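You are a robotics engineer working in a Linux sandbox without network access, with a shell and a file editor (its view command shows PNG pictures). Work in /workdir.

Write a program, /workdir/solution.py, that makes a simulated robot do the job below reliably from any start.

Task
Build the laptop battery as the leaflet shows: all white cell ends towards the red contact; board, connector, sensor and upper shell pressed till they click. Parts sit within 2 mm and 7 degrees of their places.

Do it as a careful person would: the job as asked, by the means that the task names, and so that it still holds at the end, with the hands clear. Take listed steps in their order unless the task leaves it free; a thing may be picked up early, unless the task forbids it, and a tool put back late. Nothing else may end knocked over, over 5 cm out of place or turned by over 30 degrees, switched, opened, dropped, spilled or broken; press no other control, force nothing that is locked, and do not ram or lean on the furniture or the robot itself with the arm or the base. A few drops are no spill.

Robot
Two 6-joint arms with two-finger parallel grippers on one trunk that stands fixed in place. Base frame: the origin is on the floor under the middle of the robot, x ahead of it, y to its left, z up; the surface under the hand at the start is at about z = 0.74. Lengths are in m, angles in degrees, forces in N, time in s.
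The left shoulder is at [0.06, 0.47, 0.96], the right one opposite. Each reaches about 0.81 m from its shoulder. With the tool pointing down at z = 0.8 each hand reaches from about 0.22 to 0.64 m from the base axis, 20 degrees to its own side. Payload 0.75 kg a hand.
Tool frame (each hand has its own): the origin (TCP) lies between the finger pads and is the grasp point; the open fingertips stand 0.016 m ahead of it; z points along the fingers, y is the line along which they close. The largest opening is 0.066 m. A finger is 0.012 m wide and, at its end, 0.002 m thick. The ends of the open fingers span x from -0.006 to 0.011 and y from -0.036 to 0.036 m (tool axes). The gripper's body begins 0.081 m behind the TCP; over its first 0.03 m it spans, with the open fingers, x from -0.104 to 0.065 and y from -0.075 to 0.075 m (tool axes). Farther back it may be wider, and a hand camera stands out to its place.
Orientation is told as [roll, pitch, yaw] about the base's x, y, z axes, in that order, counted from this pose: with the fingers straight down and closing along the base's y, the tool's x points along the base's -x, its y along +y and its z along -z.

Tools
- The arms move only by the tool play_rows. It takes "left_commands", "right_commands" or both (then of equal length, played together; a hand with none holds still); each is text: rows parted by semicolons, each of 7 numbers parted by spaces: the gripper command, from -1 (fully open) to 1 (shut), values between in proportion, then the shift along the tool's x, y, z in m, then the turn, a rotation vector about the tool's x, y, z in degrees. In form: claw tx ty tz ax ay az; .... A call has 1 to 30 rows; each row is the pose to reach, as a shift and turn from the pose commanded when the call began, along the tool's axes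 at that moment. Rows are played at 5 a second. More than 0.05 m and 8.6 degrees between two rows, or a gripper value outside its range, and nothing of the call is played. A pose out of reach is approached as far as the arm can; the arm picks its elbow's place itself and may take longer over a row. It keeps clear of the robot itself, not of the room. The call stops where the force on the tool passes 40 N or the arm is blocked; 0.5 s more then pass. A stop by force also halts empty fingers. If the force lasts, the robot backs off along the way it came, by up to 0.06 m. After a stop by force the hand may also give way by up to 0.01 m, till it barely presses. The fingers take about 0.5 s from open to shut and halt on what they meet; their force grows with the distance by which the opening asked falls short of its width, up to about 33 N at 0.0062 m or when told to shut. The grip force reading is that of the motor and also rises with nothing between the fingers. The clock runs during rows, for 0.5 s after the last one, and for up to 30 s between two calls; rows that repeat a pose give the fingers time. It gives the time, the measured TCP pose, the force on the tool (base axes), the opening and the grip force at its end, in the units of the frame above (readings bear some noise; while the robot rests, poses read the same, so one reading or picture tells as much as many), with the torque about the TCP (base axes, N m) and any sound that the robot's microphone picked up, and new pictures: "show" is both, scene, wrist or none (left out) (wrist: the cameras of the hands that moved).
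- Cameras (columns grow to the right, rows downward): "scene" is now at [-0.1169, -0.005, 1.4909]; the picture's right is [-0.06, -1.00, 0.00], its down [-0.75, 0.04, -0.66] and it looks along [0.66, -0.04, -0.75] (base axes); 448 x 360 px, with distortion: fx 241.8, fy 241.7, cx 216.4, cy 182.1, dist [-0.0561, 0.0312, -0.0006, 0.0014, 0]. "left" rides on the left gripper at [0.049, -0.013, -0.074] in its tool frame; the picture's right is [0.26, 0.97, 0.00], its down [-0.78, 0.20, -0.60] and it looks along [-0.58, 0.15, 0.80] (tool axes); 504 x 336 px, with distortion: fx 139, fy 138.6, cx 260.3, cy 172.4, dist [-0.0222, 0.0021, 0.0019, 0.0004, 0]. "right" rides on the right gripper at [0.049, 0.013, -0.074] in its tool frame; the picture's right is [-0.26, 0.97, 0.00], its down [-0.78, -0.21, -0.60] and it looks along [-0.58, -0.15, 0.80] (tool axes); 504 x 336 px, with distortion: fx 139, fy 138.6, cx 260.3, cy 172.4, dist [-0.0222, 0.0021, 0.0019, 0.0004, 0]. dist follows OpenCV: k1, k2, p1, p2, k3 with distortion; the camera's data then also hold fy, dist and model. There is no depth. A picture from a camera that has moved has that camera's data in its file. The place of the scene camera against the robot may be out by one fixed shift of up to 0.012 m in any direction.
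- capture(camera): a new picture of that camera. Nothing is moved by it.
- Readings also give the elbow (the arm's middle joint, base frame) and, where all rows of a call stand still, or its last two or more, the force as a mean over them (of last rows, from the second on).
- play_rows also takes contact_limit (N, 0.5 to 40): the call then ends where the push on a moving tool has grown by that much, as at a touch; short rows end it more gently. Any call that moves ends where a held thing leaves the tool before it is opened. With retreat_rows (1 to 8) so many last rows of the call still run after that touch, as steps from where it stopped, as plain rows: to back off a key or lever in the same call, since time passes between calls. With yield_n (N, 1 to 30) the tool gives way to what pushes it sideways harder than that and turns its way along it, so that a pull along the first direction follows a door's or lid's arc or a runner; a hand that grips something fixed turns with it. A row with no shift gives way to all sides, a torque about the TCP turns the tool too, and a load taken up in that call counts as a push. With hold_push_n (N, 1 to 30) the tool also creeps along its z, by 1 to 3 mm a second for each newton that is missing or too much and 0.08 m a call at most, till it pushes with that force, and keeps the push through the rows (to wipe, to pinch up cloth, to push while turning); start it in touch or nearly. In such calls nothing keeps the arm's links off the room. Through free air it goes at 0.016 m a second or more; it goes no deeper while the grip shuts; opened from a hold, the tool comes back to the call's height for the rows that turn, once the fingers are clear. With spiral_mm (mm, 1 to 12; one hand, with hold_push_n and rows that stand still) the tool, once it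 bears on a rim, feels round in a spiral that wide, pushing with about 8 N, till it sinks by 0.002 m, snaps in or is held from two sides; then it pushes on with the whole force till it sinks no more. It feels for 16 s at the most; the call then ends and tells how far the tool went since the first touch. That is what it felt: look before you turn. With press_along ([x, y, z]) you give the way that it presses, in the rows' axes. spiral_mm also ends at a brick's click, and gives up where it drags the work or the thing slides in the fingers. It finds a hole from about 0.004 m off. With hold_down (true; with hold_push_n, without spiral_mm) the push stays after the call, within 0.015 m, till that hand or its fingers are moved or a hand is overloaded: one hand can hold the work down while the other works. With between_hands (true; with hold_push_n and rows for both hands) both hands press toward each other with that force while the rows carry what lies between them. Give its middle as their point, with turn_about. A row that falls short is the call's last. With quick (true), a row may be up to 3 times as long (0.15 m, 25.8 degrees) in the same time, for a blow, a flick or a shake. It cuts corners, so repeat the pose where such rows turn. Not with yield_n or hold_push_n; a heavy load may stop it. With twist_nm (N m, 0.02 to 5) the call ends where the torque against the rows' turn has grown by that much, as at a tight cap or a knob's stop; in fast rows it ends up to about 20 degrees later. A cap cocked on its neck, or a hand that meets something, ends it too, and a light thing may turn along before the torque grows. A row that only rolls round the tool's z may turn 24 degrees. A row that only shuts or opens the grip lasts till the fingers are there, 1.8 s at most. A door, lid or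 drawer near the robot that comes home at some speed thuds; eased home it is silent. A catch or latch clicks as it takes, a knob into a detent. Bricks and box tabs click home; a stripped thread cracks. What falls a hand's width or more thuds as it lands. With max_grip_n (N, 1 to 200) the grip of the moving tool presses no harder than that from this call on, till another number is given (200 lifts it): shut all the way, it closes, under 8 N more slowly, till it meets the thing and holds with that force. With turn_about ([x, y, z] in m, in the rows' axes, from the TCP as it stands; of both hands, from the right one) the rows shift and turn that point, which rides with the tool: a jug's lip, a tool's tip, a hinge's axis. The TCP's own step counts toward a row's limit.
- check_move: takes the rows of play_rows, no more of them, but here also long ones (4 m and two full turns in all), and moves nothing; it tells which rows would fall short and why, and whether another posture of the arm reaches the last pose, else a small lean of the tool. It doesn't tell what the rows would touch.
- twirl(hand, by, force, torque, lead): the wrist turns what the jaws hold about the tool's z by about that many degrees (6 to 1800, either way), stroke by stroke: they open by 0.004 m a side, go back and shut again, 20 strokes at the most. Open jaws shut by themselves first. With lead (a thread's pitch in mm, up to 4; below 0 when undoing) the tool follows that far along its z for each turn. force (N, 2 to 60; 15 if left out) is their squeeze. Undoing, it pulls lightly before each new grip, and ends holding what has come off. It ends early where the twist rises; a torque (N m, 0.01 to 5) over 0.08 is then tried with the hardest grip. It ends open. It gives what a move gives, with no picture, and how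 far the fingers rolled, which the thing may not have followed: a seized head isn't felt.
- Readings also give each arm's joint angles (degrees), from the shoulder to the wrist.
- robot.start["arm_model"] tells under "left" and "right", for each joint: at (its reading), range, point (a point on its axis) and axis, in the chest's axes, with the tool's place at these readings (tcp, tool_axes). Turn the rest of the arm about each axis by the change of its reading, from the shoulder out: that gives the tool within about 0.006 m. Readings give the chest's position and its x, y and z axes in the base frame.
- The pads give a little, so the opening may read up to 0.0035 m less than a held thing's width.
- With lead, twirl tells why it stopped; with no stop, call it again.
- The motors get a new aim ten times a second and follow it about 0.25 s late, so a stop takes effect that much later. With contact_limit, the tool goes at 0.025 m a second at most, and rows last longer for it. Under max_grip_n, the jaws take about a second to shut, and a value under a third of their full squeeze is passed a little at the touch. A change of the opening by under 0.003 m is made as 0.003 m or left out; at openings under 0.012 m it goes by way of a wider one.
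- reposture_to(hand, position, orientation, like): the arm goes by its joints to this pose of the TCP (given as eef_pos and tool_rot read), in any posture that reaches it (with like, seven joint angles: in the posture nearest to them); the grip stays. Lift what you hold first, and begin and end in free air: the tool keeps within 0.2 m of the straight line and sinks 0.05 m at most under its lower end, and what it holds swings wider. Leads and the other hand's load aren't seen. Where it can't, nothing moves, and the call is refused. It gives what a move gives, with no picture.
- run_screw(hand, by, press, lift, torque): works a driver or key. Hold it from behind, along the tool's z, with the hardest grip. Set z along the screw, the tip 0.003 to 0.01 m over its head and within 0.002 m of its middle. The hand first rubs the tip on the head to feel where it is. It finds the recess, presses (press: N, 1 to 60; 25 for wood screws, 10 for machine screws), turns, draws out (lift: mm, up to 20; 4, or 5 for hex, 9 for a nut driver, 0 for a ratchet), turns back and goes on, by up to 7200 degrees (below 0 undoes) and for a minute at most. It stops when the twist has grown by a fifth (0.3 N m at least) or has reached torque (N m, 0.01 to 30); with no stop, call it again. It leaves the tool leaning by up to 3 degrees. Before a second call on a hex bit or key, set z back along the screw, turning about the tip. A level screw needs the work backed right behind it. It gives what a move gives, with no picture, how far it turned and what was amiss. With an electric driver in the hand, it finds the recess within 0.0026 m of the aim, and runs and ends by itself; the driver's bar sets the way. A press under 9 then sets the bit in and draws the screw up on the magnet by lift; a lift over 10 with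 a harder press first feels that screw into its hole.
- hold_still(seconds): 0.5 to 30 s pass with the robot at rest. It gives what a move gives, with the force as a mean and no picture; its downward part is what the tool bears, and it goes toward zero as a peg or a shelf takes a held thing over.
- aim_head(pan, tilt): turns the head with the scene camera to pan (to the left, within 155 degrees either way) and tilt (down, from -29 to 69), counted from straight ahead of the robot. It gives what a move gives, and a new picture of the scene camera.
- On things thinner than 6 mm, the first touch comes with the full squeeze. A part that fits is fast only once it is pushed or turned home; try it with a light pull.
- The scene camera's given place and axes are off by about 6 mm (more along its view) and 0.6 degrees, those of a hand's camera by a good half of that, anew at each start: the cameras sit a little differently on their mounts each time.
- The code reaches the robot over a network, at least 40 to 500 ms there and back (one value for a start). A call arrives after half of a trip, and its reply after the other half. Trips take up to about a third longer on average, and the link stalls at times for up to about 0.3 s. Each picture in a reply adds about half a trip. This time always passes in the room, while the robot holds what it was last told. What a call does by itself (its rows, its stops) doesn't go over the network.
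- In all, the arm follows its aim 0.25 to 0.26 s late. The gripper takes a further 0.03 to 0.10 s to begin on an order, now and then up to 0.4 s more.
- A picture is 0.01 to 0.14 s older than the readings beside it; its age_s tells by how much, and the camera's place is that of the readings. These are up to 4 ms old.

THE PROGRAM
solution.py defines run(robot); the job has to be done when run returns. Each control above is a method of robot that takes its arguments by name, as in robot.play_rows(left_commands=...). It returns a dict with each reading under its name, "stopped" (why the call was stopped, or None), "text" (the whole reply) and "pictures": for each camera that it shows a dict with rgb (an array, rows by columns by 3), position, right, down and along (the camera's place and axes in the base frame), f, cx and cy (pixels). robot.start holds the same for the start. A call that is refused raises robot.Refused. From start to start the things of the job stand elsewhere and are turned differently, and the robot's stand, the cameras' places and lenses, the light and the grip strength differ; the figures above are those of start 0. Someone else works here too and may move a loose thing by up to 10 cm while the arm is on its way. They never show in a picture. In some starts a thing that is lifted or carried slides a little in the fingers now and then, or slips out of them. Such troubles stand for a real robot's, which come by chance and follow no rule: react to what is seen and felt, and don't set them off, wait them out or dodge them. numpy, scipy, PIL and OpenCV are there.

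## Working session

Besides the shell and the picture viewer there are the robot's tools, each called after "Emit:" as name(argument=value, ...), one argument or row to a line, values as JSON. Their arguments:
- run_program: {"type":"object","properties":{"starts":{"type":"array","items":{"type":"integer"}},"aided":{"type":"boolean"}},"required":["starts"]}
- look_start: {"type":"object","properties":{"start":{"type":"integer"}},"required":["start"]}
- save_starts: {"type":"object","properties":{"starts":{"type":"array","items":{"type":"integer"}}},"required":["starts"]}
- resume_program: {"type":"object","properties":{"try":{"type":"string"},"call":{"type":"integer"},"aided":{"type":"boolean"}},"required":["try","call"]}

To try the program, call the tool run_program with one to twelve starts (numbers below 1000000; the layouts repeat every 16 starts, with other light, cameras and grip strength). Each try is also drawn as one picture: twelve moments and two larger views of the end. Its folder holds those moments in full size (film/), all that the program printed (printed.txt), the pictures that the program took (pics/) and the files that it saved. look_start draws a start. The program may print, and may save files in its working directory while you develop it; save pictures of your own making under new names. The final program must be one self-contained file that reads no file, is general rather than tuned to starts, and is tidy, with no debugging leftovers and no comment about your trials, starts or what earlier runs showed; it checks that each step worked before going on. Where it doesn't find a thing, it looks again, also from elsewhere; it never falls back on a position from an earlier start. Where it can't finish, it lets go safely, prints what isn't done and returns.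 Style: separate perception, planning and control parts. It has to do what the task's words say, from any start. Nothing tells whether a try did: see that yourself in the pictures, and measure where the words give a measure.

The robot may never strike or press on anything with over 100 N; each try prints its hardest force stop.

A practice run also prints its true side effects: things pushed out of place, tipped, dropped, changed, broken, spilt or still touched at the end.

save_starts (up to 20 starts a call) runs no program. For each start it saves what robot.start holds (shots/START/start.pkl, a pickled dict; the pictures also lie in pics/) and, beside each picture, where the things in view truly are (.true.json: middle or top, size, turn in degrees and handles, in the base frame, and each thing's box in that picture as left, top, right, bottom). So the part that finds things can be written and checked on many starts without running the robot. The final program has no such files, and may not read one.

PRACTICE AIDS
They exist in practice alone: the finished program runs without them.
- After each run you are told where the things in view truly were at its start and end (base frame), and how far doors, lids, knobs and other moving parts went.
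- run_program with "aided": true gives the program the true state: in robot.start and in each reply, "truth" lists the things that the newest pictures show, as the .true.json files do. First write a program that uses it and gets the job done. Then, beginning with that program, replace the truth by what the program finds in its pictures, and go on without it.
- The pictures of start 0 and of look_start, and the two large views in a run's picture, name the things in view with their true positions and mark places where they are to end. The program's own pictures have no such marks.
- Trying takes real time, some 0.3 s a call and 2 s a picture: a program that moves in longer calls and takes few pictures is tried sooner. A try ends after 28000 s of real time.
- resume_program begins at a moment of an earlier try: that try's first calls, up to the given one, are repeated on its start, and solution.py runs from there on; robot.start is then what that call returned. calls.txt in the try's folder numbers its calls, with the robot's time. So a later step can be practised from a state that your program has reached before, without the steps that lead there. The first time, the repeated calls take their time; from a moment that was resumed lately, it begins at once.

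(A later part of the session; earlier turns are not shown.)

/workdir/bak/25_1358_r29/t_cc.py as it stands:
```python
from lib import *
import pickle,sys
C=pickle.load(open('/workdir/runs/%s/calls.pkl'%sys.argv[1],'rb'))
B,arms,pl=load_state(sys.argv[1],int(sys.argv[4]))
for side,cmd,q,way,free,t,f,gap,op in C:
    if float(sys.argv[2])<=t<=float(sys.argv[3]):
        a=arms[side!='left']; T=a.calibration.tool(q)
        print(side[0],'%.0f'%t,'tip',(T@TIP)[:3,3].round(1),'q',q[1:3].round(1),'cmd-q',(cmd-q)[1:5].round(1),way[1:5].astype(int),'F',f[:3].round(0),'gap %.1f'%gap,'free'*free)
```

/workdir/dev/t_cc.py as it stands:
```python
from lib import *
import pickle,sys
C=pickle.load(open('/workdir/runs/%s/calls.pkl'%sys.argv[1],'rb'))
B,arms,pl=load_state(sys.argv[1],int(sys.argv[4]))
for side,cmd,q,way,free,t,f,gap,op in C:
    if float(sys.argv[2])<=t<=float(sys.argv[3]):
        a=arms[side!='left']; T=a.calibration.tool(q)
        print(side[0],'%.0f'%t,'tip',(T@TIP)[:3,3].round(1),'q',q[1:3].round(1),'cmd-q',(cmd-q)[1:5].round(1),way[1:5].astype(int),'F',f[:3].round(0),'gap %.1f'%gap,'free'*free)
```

View /workdir/v/a.png

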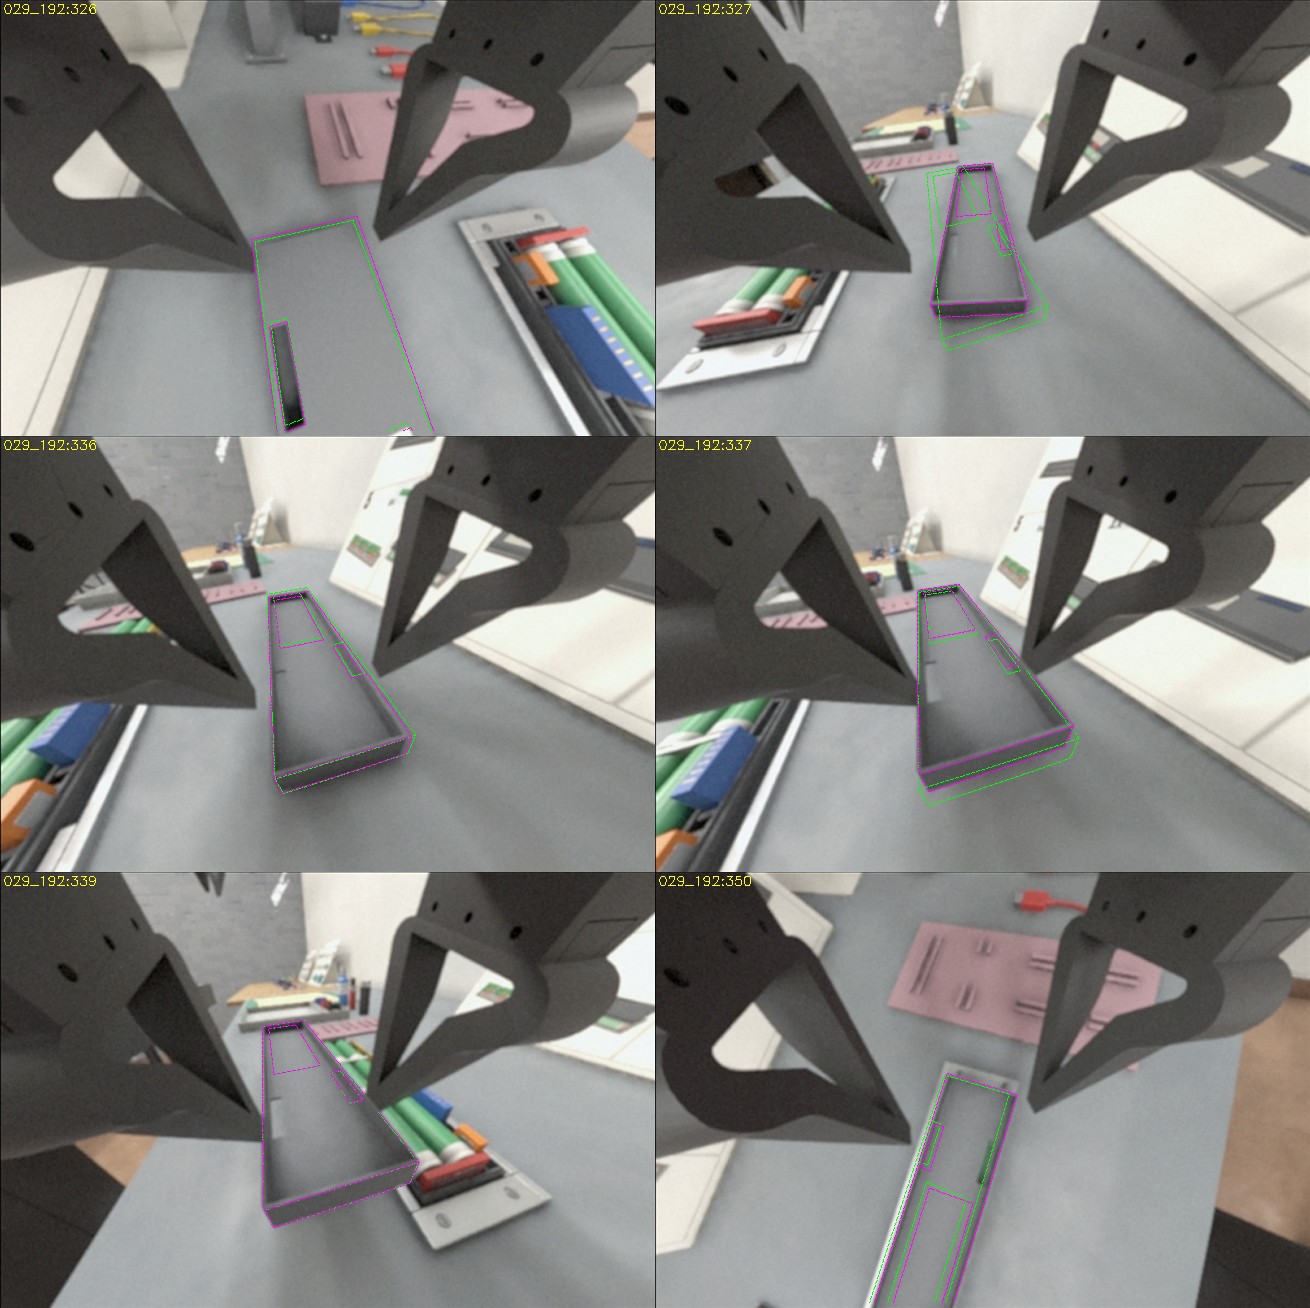

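```bash
cd /workdir; dev/py dev/t_cc.py 029_start192 1455 1486 13; sed -n 686,700p runs/029_start192/calls.txt | cut -c1-420; sed -n 150,179p src/b_models.py; cat src/g_arm.py
```

```text
r 1459 tip [ 587.1 -159.3  757.3] q [64.6 37.9] cmd-q [ 0.8 -3.5 -0.3  1.3] [ 1 -1 -1 -1] F [-15.  -8.   3.] gap 65.8 free
r 1462 tip [ 589.6 -157.8  754.8] q [65.8 35.9] cmd-q [ 0.5 -2.3 -0.1  1. ] [ 1 -1 -1  1] F [-20. -10.   5.] gap 65.6 free
r 1463 tip [ 589.5 -157.2  755. ] q [66.  35.5] cmd-q [ 0.4 -2.2  0.2  0.8] [ 1 -1  1  1] F [-16.  -9.   5.] gap 65.6 free
r 1464 tip [ 591.1 -152.5  760.8] q [65.2 35.9] cmd-q [-1.3 -2.7  0.2  1.4] [-1 -1  1 -1] F [25. 13. -6.] gap 65.8 free
r 1466 tip [ 589.2 -154.2  755.1] q [66.2 34.9] cmd-q [ 0.2 -2.  -0.2  0.8] [ 1 -1 -1  1] F [-20. -10.   3.] gap 65.6 free
r 1467 tip [ 594.  -153.   753.5] q [67.  33.8] cmd-q [ 0.7 -1.4 -0.   0.5] [ 1 -1 -1 -1] F [-14.  -6.   9.] gap 66.0 
r 1468 tip [ 595.8 -155.   752.9] q [67.2 33.4] cmd-q [0.5 0.1 0.3 0.5] [ 1  1  1 -1] F [-11.  -7.  10.] gap 66.0 
r 1470 tip [ 589.9 -154.2  742.5] q [68.2 33.4] cmd-q [-0.5  0.1  0.3  0.2] [ 1  1  1 -1] F [0. 1. 2.] gap 66.0 
r 1472 tip [ 587.8 -152.2  741.8] q [68.2 33.5] cmd-q [-0.6  0.   0.1  0.1] [ 1  1  1 -1] F [16.  8.  5.] gap 56.8 free
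r 1473 tip [ 587.  -152.3  740.7] q [68.1 33.9] cmd-q [-0.5 -0.4 -0.   0.3] [ 1  1  1 -1] F [14.  6.  4.] gap 64.4 free
r 1476 tip [ 586.3 -158.5  776.5] q [64.4 34.5] cmd-q [-2.4 -0.3  0.   0.2] [-1  1  1  1] F [23. 13. -6.] gap 64.8 
r 1481 tip [ 579.8 -150.9  847.4] q [58.  34.3] cmd-q [-1.8 -1.2  0.2  0.2] [ 1  1  1 -1] F [-2. -0. -3.] gap 64.8 free
r 1484 tip [ 586.7 -144.2  783.1] q [61.9 39.7] cmd-q [-0.5 -0.3  0.   0.2] [ 1  1  1 -1] F [2. 1. 4.] gap 64.8 free
686 1459.4 s play_rows
687 1461.8 s play_rows
688 1463.1 s play_rows
689 1464.5 s play_rows
690 1465.7 s play_rows
691 1467.2 s play_rows
692 1468.4 s play_rows
693 1469.7 s play_rows
694 1471.7 s play_rows
695 1473.4 s play_rows
696 1475.6 s play_rows
697 1480.6 s play_rows
698 1484.1 s play_rows
699 1488.1 s play_rows
700 1490.4 s play_rows


def cell_shape():
    return Rod(9, (-32.5, -23.7, 32.5), (WHITE, GREEN)).disc(0, 0.39, grey(160)).disc(-1, 0.84, grey(160))


def lid_shape():
    shape = Shape().box((-28, 28), (-112, 112), (-7.5, 7.5), grey(114))
    return shape.patch((-20.05, 14.15), (-25.4, 95.15), 7.5, LABEL).patch((17.8, 25.3), (-72.4, -37.7), 7.5, BLACK)


MINUS = contact("minus contact", grey(50), [105], plain=0.2)
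BRIDGE = contact("bridge contact", WHITE, [35, -35], 0.13)
PLUS = contact("plus contact", RED, [-105])
BOARD = Kind("control board", board_shape(), (3.1, 50, 9), [(21.5, 51.0, 0)],
             [Mark(YELLOW, 7, 14, 100, turned(FACE_UP), (0, 0, 2)), Mark(YELLOW, 15, 6, 100, [UPRIGHT])],
             twins=[turn(X, 180)], tilt=4.0, catch=1.0)
CONNECTOR = Kind("connector", connector_shape(), (3, 17, 12), [(21.5, -55.05, 0)],
                 [Mark(BLUE, 7, 24, 34, [FACE_UP]), Mark(BLUE, 20, 8, 34, [UPRIGHT])], twins=[turn(X, 180)], catch=4.0)
SENSOR = Kind("heat sensor", sensor_shape(), (3, 8, 9), [(21.5, -91.1, 0)],
              [Mark(ORANGE, 7, 18, 18, turned(FACE_UP, 90)), Mark(ORANGE, 7, 18, 18, turned(FACE_DOWN, 90)[:2] + [UPRIGHT])],
              twins=[turn(X, a) for a in (90, 180, 270)], tilt=17.0, catch=1.0)
CELL = Kind("battery cell", cell_shape(), (9, 32.5, 9),
            [(x, y, 0) for x in (6.35, -15.55) for y in (70, 0, -70)], [Mark(GREEN, 11, 18, 56, turned(UPRIGHT), (0, 4.4, 0))],
            alike=turned(UPRIGHT, 10, Y), twins=[shift(0, 8.8, 0) @ turn(Z, 180)], mouth=18.0, tilt=7.0)
LID = Kind("upper battery shell", lid_shape(), (28, 112, 7.5), [(0, 0, 0)],
           [Mark(LABEL, 15, 34, 120, turned(UPRIGHT), (-3, 35, 7.5))], twins=[shift(-5.9, 69.75, 0) @ turn(Z, 180)],
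           mouth=17.0, tilt=0.7, catch=1.0, base=9.0)
CONTACTS = MINUS, BRIDGE, PLUS
KINDS = *CONTACTS, BOARD, CONNECTOR, SENSOR, CELL, LID
# ======================================================================================
# Control of one arm
# ======================================================================================

class Trouble(Exception):
    """A step did not go as planned."""


class Ear:
    """A catch snaps as it takes and pops as it lets go. Counts those that hold."""

    def __init__(self):
        self.caught, self.clicked, self.popped_at = 0, False, np.zeros(3)

    def hear(self, text, spot):
        for sound in re.findall("snap|click|pop", " ".join(re.findall("heard.*", text))):
            self.clicked = sound != "pop"
            self.caught += 1 if self.clicked else -1
            self.popped_at = self.popped_at if self.clicked else spot


class Arm:
    """Moves one arm so that its tool truly gets where it is wanted, and takes its pictures."""

    def __init__(self, robot, side, ear):
        self.robot, self.ear, self.side, self.sign = robot, ear, side, 1 if side == "left" else -1
        shoulder = np.add(robot.start["chest position"], robot.start["arm_model"][side]["point"][1])
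        self.chain = Chain(1000 * shoulder)
        self.calibration, self.lag = Calibration(self.chain), Lag()
        self.way, self.opening, self.command = np.zeros(6), OPEN, None
        self.gain, self.mishaps, self.other = 1.0, [], None
        self.read(robot.start)
        self.mount = inv(self.told) @ View(robot.start["pictures"][side]).told

    def read(self, reply):
        turned = Rotation.from_euler("xyz", reply[self.side + "_tool_rot"], degrees=True).as_matrix()
        self.told = pose(turned, 1000 * np.array(reply[self.side + "_eef_pos"])) @ DOWN
        self.q = self.chain.inverse(self.told)
        self.gap = 1000 * reply[self.side + "_finger_gap"]
        self.force = np.linalg.norm(reply[self.side + "_wrist_force"])
        self.calibration.move_to(self.q)
        self.ear.hear(reply["text"], self.told[:3, 3])
        self.reply = reply

    @property
    def tool(self):
        return self.calibration.tool(self.q)

    def solids(self):
        return fingers(self.tool, self.gap) + [(BODY, self.tool)]

    def anchor(self):
        """Rows count from the commanded pose, which is known only after a move to a given pose."""
        for _ in range(4):
            command = self.chain.forward(self.chain.limited(self.q + self.lag.expected(self.q, np.zeros(6))))
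            angles = Rotation.from_matrix((command @ DOWN)[:3, :3]).as_euler("xyz", degrees=True)
            try:
                self.read(self.robot.reposture_to(hand=self.side, position=command[:3, 3] / 1000, orientation=angles,
                                                  like=self.reply[self.side + "_joint angles"]))
                self.command, self.way = command, np.zeros(6)
                return
            except self.robot.Refused:
                note("ANCHOR REFUSED")  #dev
                self.play([shift((10, 0, 12) @ self.told[:3, :3])])
        raise Trouble("the %s arm cannot get free" % self.side)

    def play(self, steps, **extra):
        rows = ";".join("%.4f %.6f %.6f %.6f %.4f %.4f %.4f" % (1 - 2 * self.opening / OPEN, *v[:3] / 1000, *v[3:])
                        for v in map(to_vector, steps))
        try:
            self.read(self.robot.play_rows(**{self.side + "_commands": rows}, **extra))
        except self.robot.Refused as refusal:
            raise Trouble("a move of the %s arm was refused: %s" % (self.side, refusal))

    def commands(self, postures):
        """Commanded poses, near enough to each other, that make up for sag and friction."""
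        poses, last = [self.command], self.q
        for q in postures:
            self.way = np.where(abs(q - last) > 0.04, np.sign(q - last), self.way)
            goal = self.chain.limited(q + self.lag.expected(q, self.way))
            poses += between(poses[-1], self.chain.forward(goal), 48, 8.4)
            last = q
        return poses[1:]

    def run(self, postures, rest=1, free=True, show=False):
        """Pass through joint postures. In free air, the rest of the lag is learnt."""
        if self.command is None:
            self.anchor()
        start, poses = self.q, self.commands(postures)
        poses += [poses[-1] if poses else self.command] * (rest + show)
        while poses:
            now, poses = poses[:20], poses[20:]
            self.play(inv(self.command) @ now, **{"show": "wrist"} if show and not poses else {})
            self.command = now[-1]
            trace_call(self, free)  #dev
            stopped = self.reply["stopped"]
            if stopped:
                self.other.command, self.other.gap = None, 1000 * self.reply[self.other.side + "_finger_gap"]
            if stopped or "out of reach" in self.reply["text"]:
                self.command, free = None, False
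                if len(postures) and (stopped or poses or distance(self.told, now[-1])[0] > 25):
                    self.mishaps.append(self.tool)
                    raise Trouble("the %s arm was stopped" % self.side)
        if free and len(postures):
            self.lag.learn(self.q, self.way, self.chain.inverse(self.command) - self.q, abs(self.q - start).max())
        return self.view() if show else None

    def view(self):
        picture = self.reply["pictures"].get(self.side) or self.robot.capture(camera=self.side)["pictures"][self.side]
        view = View(picture, self.gain)
        view.arm, view.q, view.gap = self, self.q, self.gap
        trace_view(view)  #dev
        return self.place(view)

    def place(self, view):
        """Give one of this arm's pictures its pose, by what is now known of the arm."""
        self.calibration.move_to(view.q)
        view.tool = self.calibration.tool(view.q)
        view.pose = view.tool @ self.mount
        return view

    def move(self, goal, step=30.0, **how):
        return self.run(self.calibration.posture(np.array(between(self.tool, goal, step))), **how)

    def bear(self, goal, force, rows=2, **how):
        """Aim for a pose and, as far as something is in the way, push on it with a force."""
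        q = self.calibration.posture(goal)
        start = self.q if self.command is None else self.chain.inverse(self.command) - self.lag.expected(self.q, self.way)
        end = q + self.chain.give(q, force)
        return self.run(start + np.linspace(0, 1, rows + 1)[1:, None] * (end - start), free=False, **how)

    def relax(self):
        """Stay in place and push on nothing."""
        self.way = np.zeros(6)
        self.run([self.q], free=False)

    def miss(self, goal, point=TIP):
        """From where a point of the tool is to where it would be at the goal."""
        return (goal @ point)[:3, 3] - (self.tool @ point)[:3, 3]

    def settle(self, goal, tolerance=0.8, point=TIP, tries=4, free=True):
        """The joints stick and slip, so a pose is approached again until it is met."""
        for _ in range(tries):
            if np.linalg.norm(self.miss(goal, point) / tolerance) < 1:
                return
            self.move(goal, free=free)

    def creep(self, goal, **how):
        """Go down step by step, and give up as soon as something holds the hand back."""
        for step in between(self.tool, goal, 12):
            self.move(step, free=False)
            note("creep", self.miss(step))  #dev
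            if self.miss(step)[2] < -6:
                self.mishaps.append(goal)
                raise Trouble("the %s hand has touched something" % self.side)
        return self.move(goal, **how)

    def grip(self, opening, rest=3, show=False):
        """After a stop, the fingers go first: getting free may lift the hand."""
        self.opening = opening
        if self.command is None:
            self.play([UPRIGHT] * 4)
        return self.run([], rest, show=show)
```

```bash
cd /workdir; cat src/f_plan.py
```

```text
# ======================================================================================
# Planning: grasps, room for the hand, and ways through the air
# ======================================================================================

FINGER_POINTS = np.array([(x, y, z) for z in (16, 13, 10, 6, 1, -6, -16, -32, -55)
                          for x in np.linspace(max(-2.1 - 0.37 * (16 - z), -25.6), 7.8 + 0.22 * (16 - z), 3)
                          for y in (0.1 + 0.102 * (16 - z), 1.5 + 0.44 * (16 - max(z, -38)))])
BODY = Shape().box((-104, 68), (-75, 75), (-125, -79), BLACK).box((-45, 45), (-45, 45), (-240, -111), BLACK)
BODY_CORNERS = np.array([(x, y, -79) for x in np.linspace(-104, 68, 8) for y in np.linspace(-75, 75, 7)]
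                        + [(x, y, -125) for x in (-104, -18, 68) for y in (-75, 0, 75)]
                        + [(x, y, z) for x in (-45, 45) for y in (-45, 45) for z in (-170, -240)])
BODY_POINTS = np.array([*itertools.product((-34, -3, 28), np.linspace(-76, 76, 7), [-77]),
                        *itertools.product((-34, 28), (-76, -38, 38, 76), [-108]),
                        *itertools.product((42, 64), (-25, 0, 25), [-66]), (64, -25, -92), (64, 25, -92),
                        *itertools.product((-62, -85), (-24, 0, 24), [-82]),
                        *itertools.product([-118], (-24, 0, 24), (-98, -135)),
                        *itertools.product((-42, 42), (-42, 0, 42), (-170, -240))])


def finger_cloud(openings):
    """The points of both fingers, for each opening."""
    one = FINGER_POINTS + np.multiply.outer(np.asarray(openings, float) / 2, Y)[..., None, :]
    return np.concatenate([one, one * [1, -1, 1]], -2)


def hand_cloud(opening):
    return np.r_[finger_cloud(opening), BODY_POINTS]


def clearance(points, solids):
    """The least distance of each set of points from (shape, pose) solids, up to 30 mm."""
    flat = points.reshape(-1, 3)
    least = np.full(len(flat), 30.0)
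    for shape, T in solids:
        corners = apply(T, np.concatenate(shape.corners))
        near = np.flatnonzero(flat[:, 2] < corners[:, 2].max() + 30)
        near = near[((flat[near] > corners.min(0) - 30) & (flat[near] < corners.max(0) + 30)).all(1)]
        if len(near):
            least[near] = np.minimum(least[near], shape.clearance(apply(inv(T), flat[near])))
    return least.reshape(points.shape[:-1]).min(-1)


def pointing(tip, yaw=0.0, lean=0.0, towards=0.0):
    """The tool pose with the fingertips at a place, pointing down and, by lean, towards a heading."""
    return shift(tip) @ turn(Z, towards) @ turn(Y, -lean) @ turn(Z, yaw - towards) @ DOWN @ inv(TIP)


def drawn_back(tool, way):
    return tool @ shift(0, 0, -way)


def spread_for(width):
    """The opening with which fingers come to a part of that width."""
    return np.minimum(np.where(width < 10, width + 12, width + 9.5), OPEN)


def loosened(kind, width):
    """The opening with which fingers leave a part."""
    return np.minimum(width + (4 if kind is CELL else 9), OPEN)


def hands_apart(tool, width, tools, widths, spare):
    """How much room a hand leaves each of some others on one part, while either is open."""
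    room = np.full(len(tools), np.inf)
    for opening, openings in (width, spread_for(widths)), (spread_for(width), widths):
        theirs, mine = inv(tool) @ tools, inv(tools) @ tool
        bodies = np.minimum(BODY.clearance(apply(theirs, BODY_CORNERS)), BODY.clearance(apply(mine, BODY_CORNERS)))
        room = np.minimum(room, bodies.min(1) / 3 - 1.5 - spare)
        for points, gap in ((apply(theirs, finger_cloud(openings)), opening),
                            (apply(mine, finger_cloud(opening)), openings[:, None])):
            room = np.minimum(room, BODY.clearance(points).min(1) - 6)
            points[..., 1] = np.abs(points[..., 1]) - gap / 2
            room = np.minimum(room, FINGERS[1].clearance(points).min(1))
    return room


class Grasp(collections.namedtuple("Grasp", "arm tool width in_air", defaults=[False])):
    """An arm's hold on a part: the tool's pose in the part's frame, the width in the fingers,
    and whether the part is taken from the other hand or from the table."""


class Grasps:
    """All ways to hold a kind of part, with a cost for being off the middle or aslant."""

    def __init__(self, kind):
        half, found = kind.half, []
        for close, entry, side in itertools.product(range(3), range(3), (-1, 1)):
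            if close == entry or half[close] > 29 or (kind in (CELL, LID) and (close, entry, side) != (0, 2, 1)):
                continue
            along = 3 - close - entry
            last = half[along] - (8.5 if kind is CELL else 5)
            offsets = np.linspace(-last, last, 2 * int(last / 12) + 3)
            if kind is BOARD and close == 0:
                offsets = CHIPS if entry == 2 else ()
            across, normal = np.eye(3)[close], side * np.eye(3)[entry]
            for lean, offset, flip in itertools.product(range(-40, 41, 10), offsets, (-1, 1)):
                corner = 5 * abs(np.sin(np.radians(lean)))
                depth = min({CELL: 12.0, LID: 9.0}.get(kind, 7.0), 2 * half[entry] - corner)
                ahead = apply(turn(across, lean), -normal)
                tip = normal * (half[entry] - depth) + offset * np.eye(3)[along]
                axes = np.c_[np.cross(flip * across, ahead), flip * across, ahead]
                cost = (lean / (35 if half[entry] > 4 else 25)) ** 2 + 2 * (offset / (half[along] + 15)) ** 2
                found.append((pose(axes, tip) @ inv(TIP), 2 * half[close], cost))
        self.tools, self.widths, self.costs = map(np.array, zip(*found))
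        self.spun = kind.alike[:, None] @ self.tools
        self.sides = kind.alike if kind is CELL else [UPRIGHT, FACE_UP, FACE_DOWN, *(turn(X, a) for a in (90, 180, 270))]

    def side_for(self, tool):
        """How a part comes to lie when it is set down by a hand that holds it so."""
        return min(self.sides, key=lambda side: (side @ tool)[2, 2])

    def passing(self, tool, width, spare=0.0):
        """For each grasp: the cost of taking the part over with it from a hand that holds it so,
        and the tool pose for that. Plans for later keep some room to spare."""
        spun = self.spun[::1 + len(self.spun) // 20]
        apart = np.degrees(np.arccos((spun[..., :3, 2] @ tool[:3, 2]).clip(-1, 1)))
        able = (apart > 65) & (apart < 135) & (np.linalg.norm((spun @ TIP - tool @ TIP)[..., :3, 3], axis=-1) > 5)
        room = np.zeros(able.shape)
        room[able] = hands_apart(tool, width, spun[able], np.broadcast_to(self.widths, able.shape)[able], spare)
        room /= np.where(np.abs(spun[..., :3, 1] @ tool[:3, 1]) > 0.8, 4, 1)
        cost = np.where(room > 1, 2 / room.clip(1, 6) + ((apart - 95) / 50) ** 2, np.inf)
        return cost.min(0), spun[cost.argmin(0), np.arange(len(self.tools))]

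    def cost_like(self, tool):
        return self.costs[np.linalg.norm((self.spun - tool)[..., :3, :] / (1, 1, 1, 30), axis=(2, 3)).min(0).argmin()]

    @functools.lru_cache(maxsize=None)
    def passing_from(self, index):
        return self.passing(self.tools[index], self.widths[index], 2.5)


GRASPS = {kind: Grasps(kind) for kind in KINDS}


class Entry:
    """The way of a part into its seat with one end, the toe, ahead of the other, the heel.
    deep: how high the toe is as it slides. low, slant: its height and the share of the tilt as the heel goes in.
    Neither may bring the part to bear on its catch. last: where it is let go; a cell's fingers must stay
    above the parts beside it."""

    State = collections.namedtuple("State", "toe heel back across")

    def __init__(self, kind, seat, end):
        self.kind, self.seat, self.end = kind, seat, end
        self.toe, self.heel = (shift(0, side * kind.half[1], -kind.half[2]) for side in (end, -end))
        self.ahead, self.aside = end * seat[:3, 1], seat[:3, 0]
        rise = 2 * kind.half[1] * np.sin(np.radians(kind.tilt))
        self.deep = max(kind.mouth - rise, kind.catch - 0.3 * rise)
        self.slant = min(0.6, (kind.mouth - kind.catch - 2.4) / (0.7 * rise))
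        self.low = max(self.deep - 1, kind.catch - 0.3 * self.slant * rise - 0.5)
        self.last = self.pose(11.5, across=-1) if kind is CELL else seat

    def pose(self, height, tilt=0.0, back=0.0, across=0.0, yaw=0.0):
        """The part with its toe that far over, behind and beside its place, and a share of the tilt."""
        tilted = about(self.toe, [0, 0, 0, -self.end * tilt * self.kind.tilt, 0, 0])
        return self.seat @ shift(across, -self.end * back, height) @ tilted @ turn(Z, yaw)

    def state(self, T):
        toe, heel = ((inv(self.seat @ point) @ T @ point)[:3, 3] for point in (self.toe, self.heel))
        return self.State(toe[2], heel[2], -self.end * toe[1], toe[0])

    def strayed(self, T):
        """Whether a flat part is beside its slot."""
        return self.kind is not CELL and abs(self.state(T).across) > 3.4

    def sunk(self, T):
        """Whether both ends of a flat part are in its slot."""
        return self.kind not in (CELL, LID) and max(self.state(T)[:2]) < self.kind.mouth - 1 and not self.strayed(T)


class Planner:
    """Plans within what the bench knows."""

    REGRASP, FEW, TALL = 2.0, 14, 170

    def __init__(self, bench, arms):
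        self.bench, self.arms, self.tried, self.chance = bench, arms, [], np.random.default_rng(0)

    @staticmethod
    def closeness(tools, poses, way):
        """For a stack of tool poses: from 0 for each that is far from some poses to 1 for each that is the same."""
        return sum(np.exp(-np.linalg.norm((tools - T)[..., :3, :] / (0.6, 0.6, 0.6, way), axis=(-2, -1))) for T in poses)

    def stand_cost(self, arm, tools, openings, but=None, spare=1.0):
        """What it costs to have the tool at a stack of poses; infinite where it cannot be.
        Plans for later keep something to spare, so that a closer look does not upset them."""
        cost, able = np.full(tools.shape[:-2], np.inf), tools[..., 2, 2] < -0.6 - 0.06 * spare
        margin = np.zeros(able.shape)
        margin[able] = np.minimum(arm.calibration.margin(tools[able]),
                                  arm.calibration.margin(drawn_back(tools[able], 35)) + 1)
        able &= margin > 2.5 * spare
        if able.any():
            solids, chosen = self.bench.solids(but), tools[able]
            tips, body = apply(chosen, finger_cloud(np.broadcast_to(openings, able.shape)[able])), apply(chosen, BODY_POINTS)
            beside = clearance(tips, solids)
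            over = np.minimum(clearance(body, solids), body[..., 2].min(1) - TABLE_Z)
            cramped = self.bench.clutter.cost(tips, body) if self.bench.clutter else 0
            cost[able] = np.where((tips[..., 2].min(1) > TABLE_Z - 5 + 2 * spare) & (beside > spare - 0.8) & (over > 6 * spare),
                                  2 / (1 + beside.clip(0)) ** 2 + 8 / over.clip(3) + 4 / margin[able].clip(2)
                                  + 3 * (1 + chosen[:, 2, 2]) + cramped + 10 * self.closeness(chosen, arm.mishaps, 60),
                                  np.inf)
        return cost

    def pick_costs(self, arm, part, but=None):
        """For each symmetry and grasp. A grasp like one that has been tried in vain costs more, and
        so does one with a finger higher than the other: a cell would roll out under it."""
        grasps = GRASPS[part.kind]
        tools = part.lying @ grasps.spun
        return (self.stand_cost(arm, tools, spread_for(grasps.widths), but or part) + grasps.costs
                + 2 * self.closeness(tools, self.tried, 20) + 50 * np.abs(tools[..., 2, 1]) ** 3)

    @staticmethod
    def stretch_cost(arm, tools, wanted):
        """A nearly stretched arm is too clumsy for putting a part in."""
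        return ((wanted - arm.calibration.margin(tools)).clip(0, 20) / 4) ** 2

    def place_costs(self, arm, part, place, tools, widths, spare=1.0):
        """For each end that may lead, each symmetry and each of the tool poses.
        The short parts are gripped anew at their middle for pressing."""
        kind, costs = part.kind, []
        tools = np.where((widths < 2 * kind.half[0] + 1)[:, None, None], kind.alike[:, None] @ tools, np.eye(4))
        entries = [Entry(kind, self.bench.seat(place), end) for end in (1, -1)]
        openings = loosened(kind, widths) + 4 * spare * (kind is CELL)
        home = self.stand_cost(arm, entries[0].last @ tools, openings, part, spare)
        if kind in (CONNECTOR, SENSOR):
            central = tools - np.multiply.outer((tools @ TIP)[..., 1, 3], shift(Y) - np.eye(4))
            home += self.stretch_cost(arm, entries[0].seat @ central, 17)
        for entry in entries:
            costs.append(np.full(home.shape, np.inf))
            able = np.isfinite(home)
            leading = entry.pose(entry.deep, 1, 1.5) @ tools[able]
            costs[-1][able] = (0.6 * home[able] + 3 * self.closeness(leading, self.tried, 20) + self.stretch_cost(arm, leading, 15)
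                               + 0.4 * self.stand_cost(arm, leading, np.broadcast_to(widths, able.shape)[able], part, spare))
        return np.array(costs)

    def entry(self, part, place):
        """The cost, the symmetry and the way for putting a part in as it is held; or None."""
        costs = self.place_costs(part.holder, part, place, inv(part.in_hand)[None], np.array([part.width]), 0.0)[..., 0]
        end, spin = np.unravel_index(costs.argmin(), costs.shape)
        if np.isfinite(costs.min()):
            return costs.min(), inv(part.kind.alike[spin]), Entry(part.kind, self.bench.seat(place), (1, -1)[end])

    def holds(self, part, place):
        """The least cost of bringing a part to its place, and the series of grasps for that: it may change
        hands twice, of which the first time by way of the table. If it is held, that grasp is the first."""
        grasps, plans, starts = GRASPS[part.kind], [(np.inf, None)], []
        ends = {arm: self.place_costs(arm, part, place, grasps.tools, grasps.widths).min((0, 1)) + 2 * grasps.costs
                for arm in self.arms}
        if part.holder:
            held, direct = Grasp(part.holder, inv(part.in_hand), part.width), self.entry(part, place)
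            starts.append((0.0, held, UPRIGHT, lambda: grasps.passing(held.tool, held.width)))
            plans += [(direct[0] + 2 * grasps.cost_like(held.tool), [held])] if direct else []
        for arm in () if part.holder else self.arms:
            costs = self.pick_costs(arm, part)
            spins, costs = part.kind.alike[costs.argmin(0)], costs.min(0)
            for k in {*self.cheapest(costs), *self.cheapest(costs + ends[arm])[:1]}:
                grasp = Grasp(arm, spins[k] @ grasps.tools[k], grasps.widths[k])
                starts.append((costs[k], grasp, spins[k], functools.partial(grasps.passing_from, k)))
                plans.append((costs[k] + ends[arm][k], [grasp]))
        best, fee = min(plans, key=lambda plan: plan[0]), self.REGRASP + 0.5 * part.regrasps
< truncated lines 261-274 >
        for last in self.cheapest(ends[giver]) if part.kind not in (CELL, LID) else ():
            rest = start + fee + ends[giver][last]
            if rest < best[0]:
                via = onward + grasps.costs + grasps.passing_from(last)[0]
                options += [(rest + via[k], k, last) for k in self.cheapest(via)[:2]]
        for cost, k, last in sorted(options, key=lambda option: option[0]):
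            series = [grasp, Grasp(taker, spin @ tools[k], grasps.widths[k], True)]
            series += [] if last is None else [Grasp(giver, spin @ grasps.tools[last], grasps.widths[last], True)]
            if cost < best[0] and all(self.meeting(*pair) is not None for pair in zip(series, series[1:])):
                return cost, series
        return best

    def by_stopover(self, part, ends, best, fee, start, grasp):
        """The best plan so far, or a better one in which the part is set down from that grasp."""
        grasps, options = GRASPS[part.kind], []
        above = np.where((part.kind is CELL) | ((grasps.side_for(grasp.tool) @ grasps.tools)[:, 2, 2] < -0.7), 0, np.inf)
        for arm in self.arms:
            options += [(ends[arm][k], [Grasp(arm, grasps.tools[k], grasps.widths[k])])
                        for k in self.cheapest(ends[arm] + above)[:2]]
            for last in self.cheapest(np.where(above, ends[arm], np.inf))[:4] if start + fee + 1 < best[0] else ():
                via = fee + ends[arm][last] + grasps.costs + grasps.passing_from(last)[0] + above
                options += [(via[k], [Grasp(arm.other, grasps.tools[k], grasps.widths[k]),
                                      Grasp(arm, grasps.tools[last], grasps.widths[last], True)])
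                            for k in self.cheapest(via)[:1]]
        for cost, series in sorted(options, key=lambda option: option[0]):
            if start + cost + 1 < best[0] and (len(series) == 1 or self.meeting(*series) is not None):
                cost += start + self.stopover(part, grasp, series[0])[0]
                best = min(best, (cost, [grasp, *series]), key=lambda plan: plan[0])
        return best

    def cheapest(self, costs):
        order = np.argsort(costs)[:self.FEW]
        return order[np.isfinite(costs[order])].tolist()

    def trial_poses(self):
        chance, poses = np.random.default_rng(0), np.tile(np.eye(4), (20000, 1, 1))
        poses[:, :3, :3] = Rotation.random(len(poses), chance).as_matrix()
        poses[:, :3, 3] = chance.uniform((330, -50, 830), (420, 50, 980), (len(poses), 3))
        return poses

    def meeting(self, giving, taking):
        """A pose in the air for a part, at which both hands can hold it; or None."""
        poses = self.trial_poses
        for grasp in giving, taking:
            ahead = poses[:, :3, :3] @ grasp.tool[:3, 2]
            poses = poses[(ahead[:, 2] < -0.2) & (ahead[:, 1] * grasp.arm.sign < -0.3)]
        cost = 0.008 * poses[:, 2, 3]
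        for grasp in giving, taking:
            tools, calibration = poses @ grasp.tool, grasp.arm.calibration
            margin = np.minimum(calibration.margin(tools), calibration.margin(drawn_back(tools, 60)))
            body = apply(tools, BODY_CORNERS[[0, 6, 49, 55, 56, 58, 62, 64]]).min(1)
            able = (margin > 6) & (body[:, 2] > TABLE_Z + 50) & (body[:, 0] > 180)
            cost += np.where(able, 10 / margin.clip(1) + (1 + tools[:, 2, 2]) ** 2 + np.abs(tools[:, 0, 2] - 0.2), np.inf)
        return poses[cost.argmin()] if np.isfinite(cost).any() else None

    def room_for(self, part, poses):
        """How much bare table there is round a part at each of some poses. A lost part may still be where it was."""
        points, lost = apply(poses, part.kind.cloud), [(kind.solid, T) for kind, T in self.bench.decoys]
        return np.minimum(self.bench.clutter.at(self.bench.clutter.room, points).min(1),
                          clearance(points, self.bench.solids(part) + lost))

    def stopover(self, part, giving, taking=None):
        """The cost and the pose of a place on the table where a hand can set a part down, and
        where it can be taken again with a given grasp. If it is only to be got rid of, it may be let go askew."""
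        kind, chance, side = part.kind, np.random.default_rng(0), GRASPS[part.kind].side_for(giving.tool)
        if not taking and (side @ giving.tool)[2, 2] > -0.75:
            side = pose((DOWN @ inv(giving.tool))[:3, :3])
        tips = apply(side @ giving.tool, finger_cloud(spread_for(giving.width)))
        poses = np.tile(np.eye(4), (8000, 1, 1))
        poses[:, :3, :3] = Chain.spin(2, chance.uniform(-180, 180, len(poses)))
        poses[:, :2, 3] = chance.uniform((285, -300), (640, 300), (len(poses), 2))
        poses[:, 2, 3] = TABLE_Z + max(kind.height(side), -2.9 - tips[:, 2].min())
        holds = [giving._replace(tool=side @ giving.tool)]
        holds += [taking if kind is CELL else taking._replace(tool=side @ taking.tool)] if taking else []
        for arm, tool, *_ in holds:
            poses = poses[arm.calibration.margin(poses @ tool) > 4]
        room = self.room_for(part, poses @ side) if len(poses) else np.zeros(0)
        poses, room = poses[room > 8][:300], room[room > 8][:300]
        cost = 12 / room + sum(self.stand_cost(arm, poses @ tool, spread_for(width), part) for arm, tool, width, _ in holds)
        return (cost.min(), poses[cost.argmin()] @ side) if np.isfinite(cost).any() else (np.inf, None)

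    def touch(self, part, points, yaws=range(0, 360, 30)):
        """The cost, the arm and the tool pose for bringing shut fingers to the first of some points on a part,
        and on to the others."""
        tools = np.array([pointing(points[0], yaw, lean, towards) for yaw in yaws
                          for lean, towards in [(0, 0), *itertools.product(range(8, 49, 8), range(-90, 91, 15))]])
        costs = np.array([np.mean([self.stand_cost(arm, shift(point - points[0]) @ tools, 0.0, part, 0.5)
                                   for point in points], 0) for arm in self.arms])
        arm, k = np.unravel_index(costs.argmin(), costs.shape)
        return costs.min(), self.arms[arm], tools[k]

    def pull(self, part):
        """A way to shift a part with the fingertips to where it is easier to grip, or at least nearer: the arm,
        the tool pose behind the part, the shift and where the part will then lie; or None.
        It will not get up on a rest, and close to one the fingers have no room."""
        def remoteness(T):
            return min(np.linalg.norm(T[:3, 3] - arm.chain.shoulder) for arm in self.arms)

        def ground(T, margin=0):
            return clutter.at(clutter.ground, apply(T, part.kind.cloud + margin * np.sign(part.kind.cloud)))

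        T, clutter, best = part.lying, self.bench.clutter, (np.inf, None)
        under = TABLE_Z + REST_HEIGHT * (T[2, 3] - part.kind.height(T) > TABLE_Z + 3.5)
        for side in (shift(T[:3, 3]) @ turn(Z, heading(T[:3, 1]) + 90 * quarter) for quarter in range(4)):
            half = np.abs(apply(inv(side) @ T, np.concatenate(part.kind.shape.corners))).max(0)
            spread, options = 0.64 * (half[0] ** 2 + half[1] ** 2), []
            for lever, length in itertools.product(np.linspace(8 - half[1], half[1] - 8, 5) if half[1] > 30 else [0.0],
                                                   (18, 32, 55, 80)):
                share = length / (lever ** 2 + spread)
                moved = about(side, [-share * spread, 0, 0, 0, 0, np.degrees(share * lever)]) @ T
                moved[2, 3] = min(np.median(ground(moved)), under) + part.kind.height(T)
                moved = Part(part.kind, moved)
                pick = min(self.pick_costs(arm, moved, part).min() for arm in self.arms)
                cost = (min(pick, 15 + (remoteness(moved.lying) - remoteness(T)) / 20) + length / 60 + 2 * (half[0] > 2 * half[1])
                        + 0.3 * max(10 - self.room_for(part, moved.lying[None])[0], 0)
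                        + 0.8 * max(ground(moved.lying, 6).max() - under, 0))
                options += [(cost, lever, length, moved.lying, gap) for gap in (16, 12, 8)]
            for cost, lever, length, lying, gap in sorted(options, key=lambda option: option[0]):
                if cost - gap / 4 + 0.5 < best[0]:
                    tip = apply(side, (half[0] + gap - 7 * (part.kind is CELL), lever, max(half[2] - 2, 3 - half[2])))
                    touch, arm, tool = self.touch(part, [tip, tip - (length + gap / 2) * side[:3, 0]])
                    if cost + touch - gap / 4 < best[0]:
                        best = cost + touch - gap / 4, (arm, tool, -(length + gap / 2) * side[:3, 0], lying)
        return best[1]

    def sights(self, arm, seed):
        """Five poses from which a hand sees much of the lower shell, in postures as unlike as may be."""
        chance, shell = np.random.default_rng(seed), self.bench.shell
        tools = np.array([pointing(shell[:3, 3] + (x, arm.sign * y, z), *angles) for x, y, z, *angles in
                          chance.uniform((-90, 0, 55, -180, 0, -180), (30, 170, 90, 180, 30, 180), (2000, 6))])
        tools = tools[np.isfinite(self.stand_cost(arm, tools, OPEN))]
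        seen = apply(inv(tools) @ shell, [(x, y, 10) for x in (-25, 25) for y in np.linspace(-110, 110, 12)])
        seen = ((abs(seen[..., 0] - 57) < 53) & (abs(seen[..., 1]) < 130)).sum(1)
        tools = tools[seen >= np.percentile(seen, 70)]
        q = arm.calibration.posture(tools) * [2, 2, 1, 2, 2, 0.6]
        chosen = [abs(q[:, 3:] - [0, 140, 0]).sum(1).argmin()]
        for _ in range(4):
            chosen.append(np.linalg.norm(q[:, None] - q[chosen], axis=2).min(1).argmax())
        return tools[sorted(chosen, key=lambda k: q[k, 5])]

    def best_sights(self, arm, tools, costs, apart):
        """Up to three of some poses for looking from, well apart from each other."""
        costs = (costs + self.stand_cost(arm, tools, OPEN) + self.bench.clutter.depth(apply(tools, hand_cloud(OPEN)))
                 + abs(arm.calibration.posture(tools)[:, 5]) / 90)
        chosen = []
        while len(chosen) < 3 and costs.min() < 9:
            chosen.append(tools[costs.argmin()])
            costs[np.linalg.norm(tools[:, :2, 3] - chosen[-1][:2, 3], axis=1) < apart] = np.inf
        return chosen

    def tools_round(self, spot, low, high, lean, count):
        """Poses by chance, with the fingertips in a box round a spot on the table."""
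        offsets = self.chance.uniform(low, high, (count, 3))
        angles = self.chance.uniform((-180, 0, -180), (180, lean, 180), (count, 3))
        return np.array([pointing(np.r_[spot[:2], TABLE_Z] + offset, *angle) for offset, angle in zip(offsets, angles)])

    def closer_sights(self, arm, spot):
        """Low poses from which a hand sees the table round a spot."""
        tools = self.tools_round(spot, (-110, -110, 70), (70, 110, 120), 30, 1000)
        aim = apply(inv(tools), [np.r_[spot[:2], TABLE_Z]])[:, 0]
        return self.best_sights(arm, tools, np.hypot(aim[:, 0] - 55, aim[:, 1]) / 20, 70)

    def side_sights(self, arm, part):
        """Poses from which a hand sees one of a part's long edges squarely and at full length."""
        T, half = part.lying, part.kind.half
        tools, worth = self.tools_round(T[:3, 3], (-80, -80, 15), (80, 80, 60), 45, 6000), []
        for side in 1, -1:
            ends = apply(inv(tools) @ T, half * [(0, -1, side), (0, 1, side)])
            rays, seen = ends - arm.mount[:3, 3], apply(inv(arm.mount), ends)
            pixels = seen[..., :2] / seen[..., 2:].clip(1)
            free = np.isinf(cast(fingers(UPRIGHT, OPEN), arm.mount[:3, 3], rays.reshape(-1, 3))[0]).reshape(-1, 2)
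            facing = -side * (rays.mean(1) * (T[:3, 2] @ tools[:, :3, :3])).sum(1) / np.linalg.norm(rays.mean(1), axis=1)
            shown = (facing > 0.5) & (free & (np.abs(pixels) < (1.5, 1.05)).all(-1)).all(1)
            worth.append(shown * facing * np.linalg.norm(pixels[:, 0] - pixels[:, 1], axis=1))
        worth = np.max(worth, 0) * (clearance(apply(tools, hand_cloud(OPEN)), self.bench.solids()) > 10)
        return self.best_sights(arm, tools, 1 / (worth + 1e-6), 30)

    def crowded(self, tool):
        """Whether the body of a low hand is over other things. They may be higher than they look."""
        clutter, body = self.bench.clutter, apply(tool, BODY_POINTS)
        return clutter and clutter.at(clutter.beside, body[body[:, 2] < TABLE_Z + self.TALL]).any()

    def route(self, arm, goal):
        """Joint postures from where the arm is to a pose, on the lowest way that clears everything."""
        ends = arm.q, arm.calibration.posture(goal)
        held = [part for part in self.bench.parts if part.holder is arm]
        cloud = np.concatenate([hand_cloud(arm.opening)] + [apply(part.in_hand, part.kind.cloud) for part in held])
        best, heights = None, (110, 160, 220) if self.crowded(arm.tool) else (0, 70, 110, 160, 220)
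        for height in heights if self.bench.clutter else (100,):
            vias = [ends[0], *(self.raised(arm, q, height) for q in ends), ends[1]]
            path = np.concatenate([self.joint_steps(arm, a, b) for a, b in zip(vias, vias[1:]) if a is not b])
            if not self.bench.clutter:
                return path
            points = apply(arm.calibration.tool(np.r_[[ends[0]], path]), cloud)
            solid = np.minimum(clearance(points, self.bench.solids() + arm.other.solids()), points[..., 2].min(1) - TABLE_Z)
            way, lack = [np.linalg.norm(points[:, 0] - points[k, 0], axis=1) for k in (0, -1)], 0
            for weight, room in (3, solid), (1, 30 - self.bench.clutter.depth(points - 20 * Z)):
                wanted = np.minimum(room[0] + 0.2 * way[0], room[-1] + 0.2 * way[1]).clip(max=31) - 3
                lack += weight * (wanted - room).clip(0).max()
            if lack <= 0:
                return path
            if best is None or lack < best[0] - 1:
                best = lack, path
        return best[1]

    @staticmethod
    def raised(arm, q, height):
        """The posture with the fingertips at least that high over the table."""
        tool = arm.calibration.tool(q)
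        lift = TABLE_Z + height - (tool @ TIP)[2, 3]
        if lift <= 0:
            return q
        inward = unit((arm.chain.shoulder - tool[:3, 3]) * (1, 1, 0))
        tools = np.array([shift(lift * Z + way * inward) @ tool for way in range(0, 100, 5)])
        return arm.calibration.posture(tools[arm.calibration.margin(tools).clip(max=4).argmax()]).clip(Chain.LOW, Chain.HIGH)

    @staticmethod
    def joint_steps(arm, a, b):
        sweep = arm.chain.forward(a + np.linspace(0, 1, 13)[:, None] * (b - a))
        length, angle = np.sum([distance(A, B) for A, B in zip(sweep, sweep[1:])], 0)
        count = int(max(length / 36, angle / 7.5)) + 1
        return a + np.linspace(0, 1, count + 1)[1:, None] * (b - a)
```

```bash
cd /workdir; grep -h "gap .* of 56" runs/0[12]*/log.txt | awk '{print $4}' | sort -n | awk '{printf "%s ", $1}'; echo; grep -B1 -A2 "gap 5[6-9].* of 56\|gap 6.* of 56" runs/0[12]*/log.txt | grep -v "fit \|truth\|window" | cut -c1-150 | tail -60; echo; sed -n '/STEP 6/,/STEP 7/p' runs/029_start235/log.txt | grep -v "fit \|truth" | cut -c1-170 | head -70
```

```text
54.7 54.7 54.7 54.7 54.7 54.7 54.7 54.7 54.7 54.7 54.7 54.7 54.7 54.7 54.7 54.7 54.7 54.7 54.7 54.7 54.7 54.7 54.7 54.7 54.7 54.7 54.7 54.8 54.8 54.8 54.8 54.8 54.8 54.8 54.8 54.8 54.8 54.8 54.8 54.8 54.8 54.8 54.8 54.8 54.8 54.8 54.8 54.8 54.8 54.8 54.8 54.8 54.8 54.8 54.8 54.8 54.8 54.8 54.8 54.8 54.8 54.8 54.8 54.8 54.8 54.9 54.9 54.9 54.9 54.9 54.9 54.9 54.9 54.9 54.9 54.9 54.9 54.9 54.9 54.9 54.9 54.9 54.9 54.9 54.9 54.9 54.9 54.9 54.9 54.9 54.9 54.9 54.9 55.0 55.0 55.0 55.0 55.0 55.0 55.0 55.0 55.0 55.0 55.0 55.0 55.0 55.0 55.0 55.0 55.0 55.0 55.0 55.0 55.1 55.1 55.1 55.1 55.1 55.1 55.1 55.1 55.1 55.1 55.6 56.8 
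runs/029_start192/log.txt-[694 1470] at the grasp right [0.9 0.4 3.8]
runs/029_start192/log.txt:[695 1472] gap 56.8 of 56.0
runs/029_start192/log.txt-[695 1472] TROUBLE the fingers have not got the upper battery shell
runs/029_start192/log.txt-[697 1476] plan upper battery shell 6.0 (right,False) [583.1 -58.7 747.3]

[369 813] === STEP 6 heat sensor cpu 106
[369 813] plan heat sensor 13.0 (right,False) (left,False) (right,True) [347.5 -277.5 743.0]
[369 813] pull right [333.2 -255.0 759.9] [0.0 -0.1 -1.0] [17.4 -19.3 -0.0]
[372 822] creep [-1.1 -0.6 0.9]
[373 824] creep [0.4 0.3 1.0]
[374 825] creep [0.7 -0.2 0.3]
[375 826] creep [-0.5 0.2 0.2]
[376 827] creep [0.4 0.0 0.1]
[377 829] plan heat sensor 13.0 (right,False) (left,False) (right,True) [348.1 -281.9 743.0]
[377 829] pull right [328.9 -291.1 760.4] [0.0 0.0 -1.0] [23.3 11.5 -0.0]
[379 833] creep [-0.5 -0.3 -0.5]
[380 834] creep [-0.3 0.0 -1.0]
[381 836] creep [-0.0 0.4 -1.7]
[382 837] creep [-0.4 -1.0 -1.1]
[383 838] creep [-1.0 -0.7 -0.5]
[384 840] plan heat sensor 13.0 (right,False) (left,False) (right,True) [348.1 -281.7 742.6]
[384 840] pull right [326.5 -282.4 759.9] [0.0 0.0 -1.0] [25.9 2.3 -0.0]
[386 844] creep [-0.1 -1.5 0.3]
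[387 845] creep [-0.6 -1.0 -0.1]
[388 846] creep [-1.6 -0.2 0.7]
[389 848] creep [-0.7 0.1 1.2]
[390 849] creep [-0.3 -0.4 0.9]
[392 852] creep [-1.0 -0.8 0.4]
[393 853] creep [-1.1 0.7 -0.5]
[394 855] creep [-0.2 0.4 -0.2]
[398 864] pulled [-1.1 0.3 4.1]
[402 870] plan heat sensor 13.0 (right,False) (left,False) (right,True) [369.3 -283.4 742.4]
[404 875] creep [-0.8 -0.9 -0.3]
[405 876] creep [-0.8 -0.5 -1.1]
[406 877] creep [-1.1 -0.8 -0.7]
[407 879] creep [-0.2 0.0 1.2]
[408 880] creep [-0.2 -0.2 0.9]
[410 883] creep [-0.3 0.1 1.1]
[411 884] creep [-0.7 -0.4 -0.1]
[412 885] creep [0.5 -0.0 0.1]
[417 893] at the grasp right [-1.1 -0.0 -2.8]
[419 896] gap 15.0 of 16.0
[420 898] plan heat sensor 12.6 (right,False) (left,False) (right,True) [370.4 -282.5 765.0]
[428 914] plan heat sensor 10.7 (left,False) (right,True) [338.4 -34.1 742.0]
[438 936] at the grasp left [-1.0 1.2 -1.5]
[440 940] gap 15.0 of 16.0
[441 942] plan heat sensor 13.6 (left,False) (left,False) (right,True) [339.9 -40.1 769.1]
[449 959] plan heat sensor 11.1 (left,False) (right,True) [398.8 180.6 742.2]
[457 971] at the grasp left [-1.6 0.9 -0.8]
[458 973] gap 15.0 of 16.0
[459 975] plan heat sensor 10.6 (left,False) (right,True) [401.8 180.5 764.3]
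[464 992] creep [1.0 0.8 1.2]
[474 1007] at the grasp right [0.1 -0.9 -0.4]
[475 1009] gap 5.4 of 6.0
[479 1018] plan heat sensor 7.3 (right,False) [403.3 -4.3 834.1]
[481 1024] creep [-0.9 0.4 -0.8]
[482 1025] creep [0.6 -1.2 -0.8]
[483 1026] creep [1.4 -0.9 0.9]
[484 1027] creep [1.2 -1.0 0.2]
[485 1028] creep [1.5 -0.6 -1.2]
[489 1036] felt toe 7.2 heel 7.3 back 2.4 across -3.0 error -1.8
[496 1046] hover toe 10.8 heel 15.5 back 2.3 across -0.8
[497 1048] dip toe 3.8 heel 8.6 back 1.7 across -0.2 wanted 3.0
[498 1050] slide toe 3.7 heel 8.3 back 0.4 across -0.4
[499 1051] heel toe 2.7 heel 5.5 back 0.0 across -0.3
[500 1053] level toe 2.7 heel 2.7 back -0.5 across 1.1
[501 1054] down toe 2.4 heel 2.5 back -0.1 across 0.5
[506 1062] down toe 2.3 heel 2.4 back -0.1 across -0.1
[506 1062] rise 5.7 along -2.6
[510 1069] regripped gap 5.4 [0.7 -0.3 -0.1]
[511 1070] press 6 reads 17 [-0.5 -0.6 -0.9]
[512 1071] press 8 reads 22 [-0.7 -0.8 -0.9]
[513 1073] press 10 reads 12 [-0.8 -0.9 -0.8]
[514 1074] press 12 reads 23 [-0.9 -0.8 -1.0]
[515 1075] press 14 reads 16 [-1.0 -1.0 -1.1]
```

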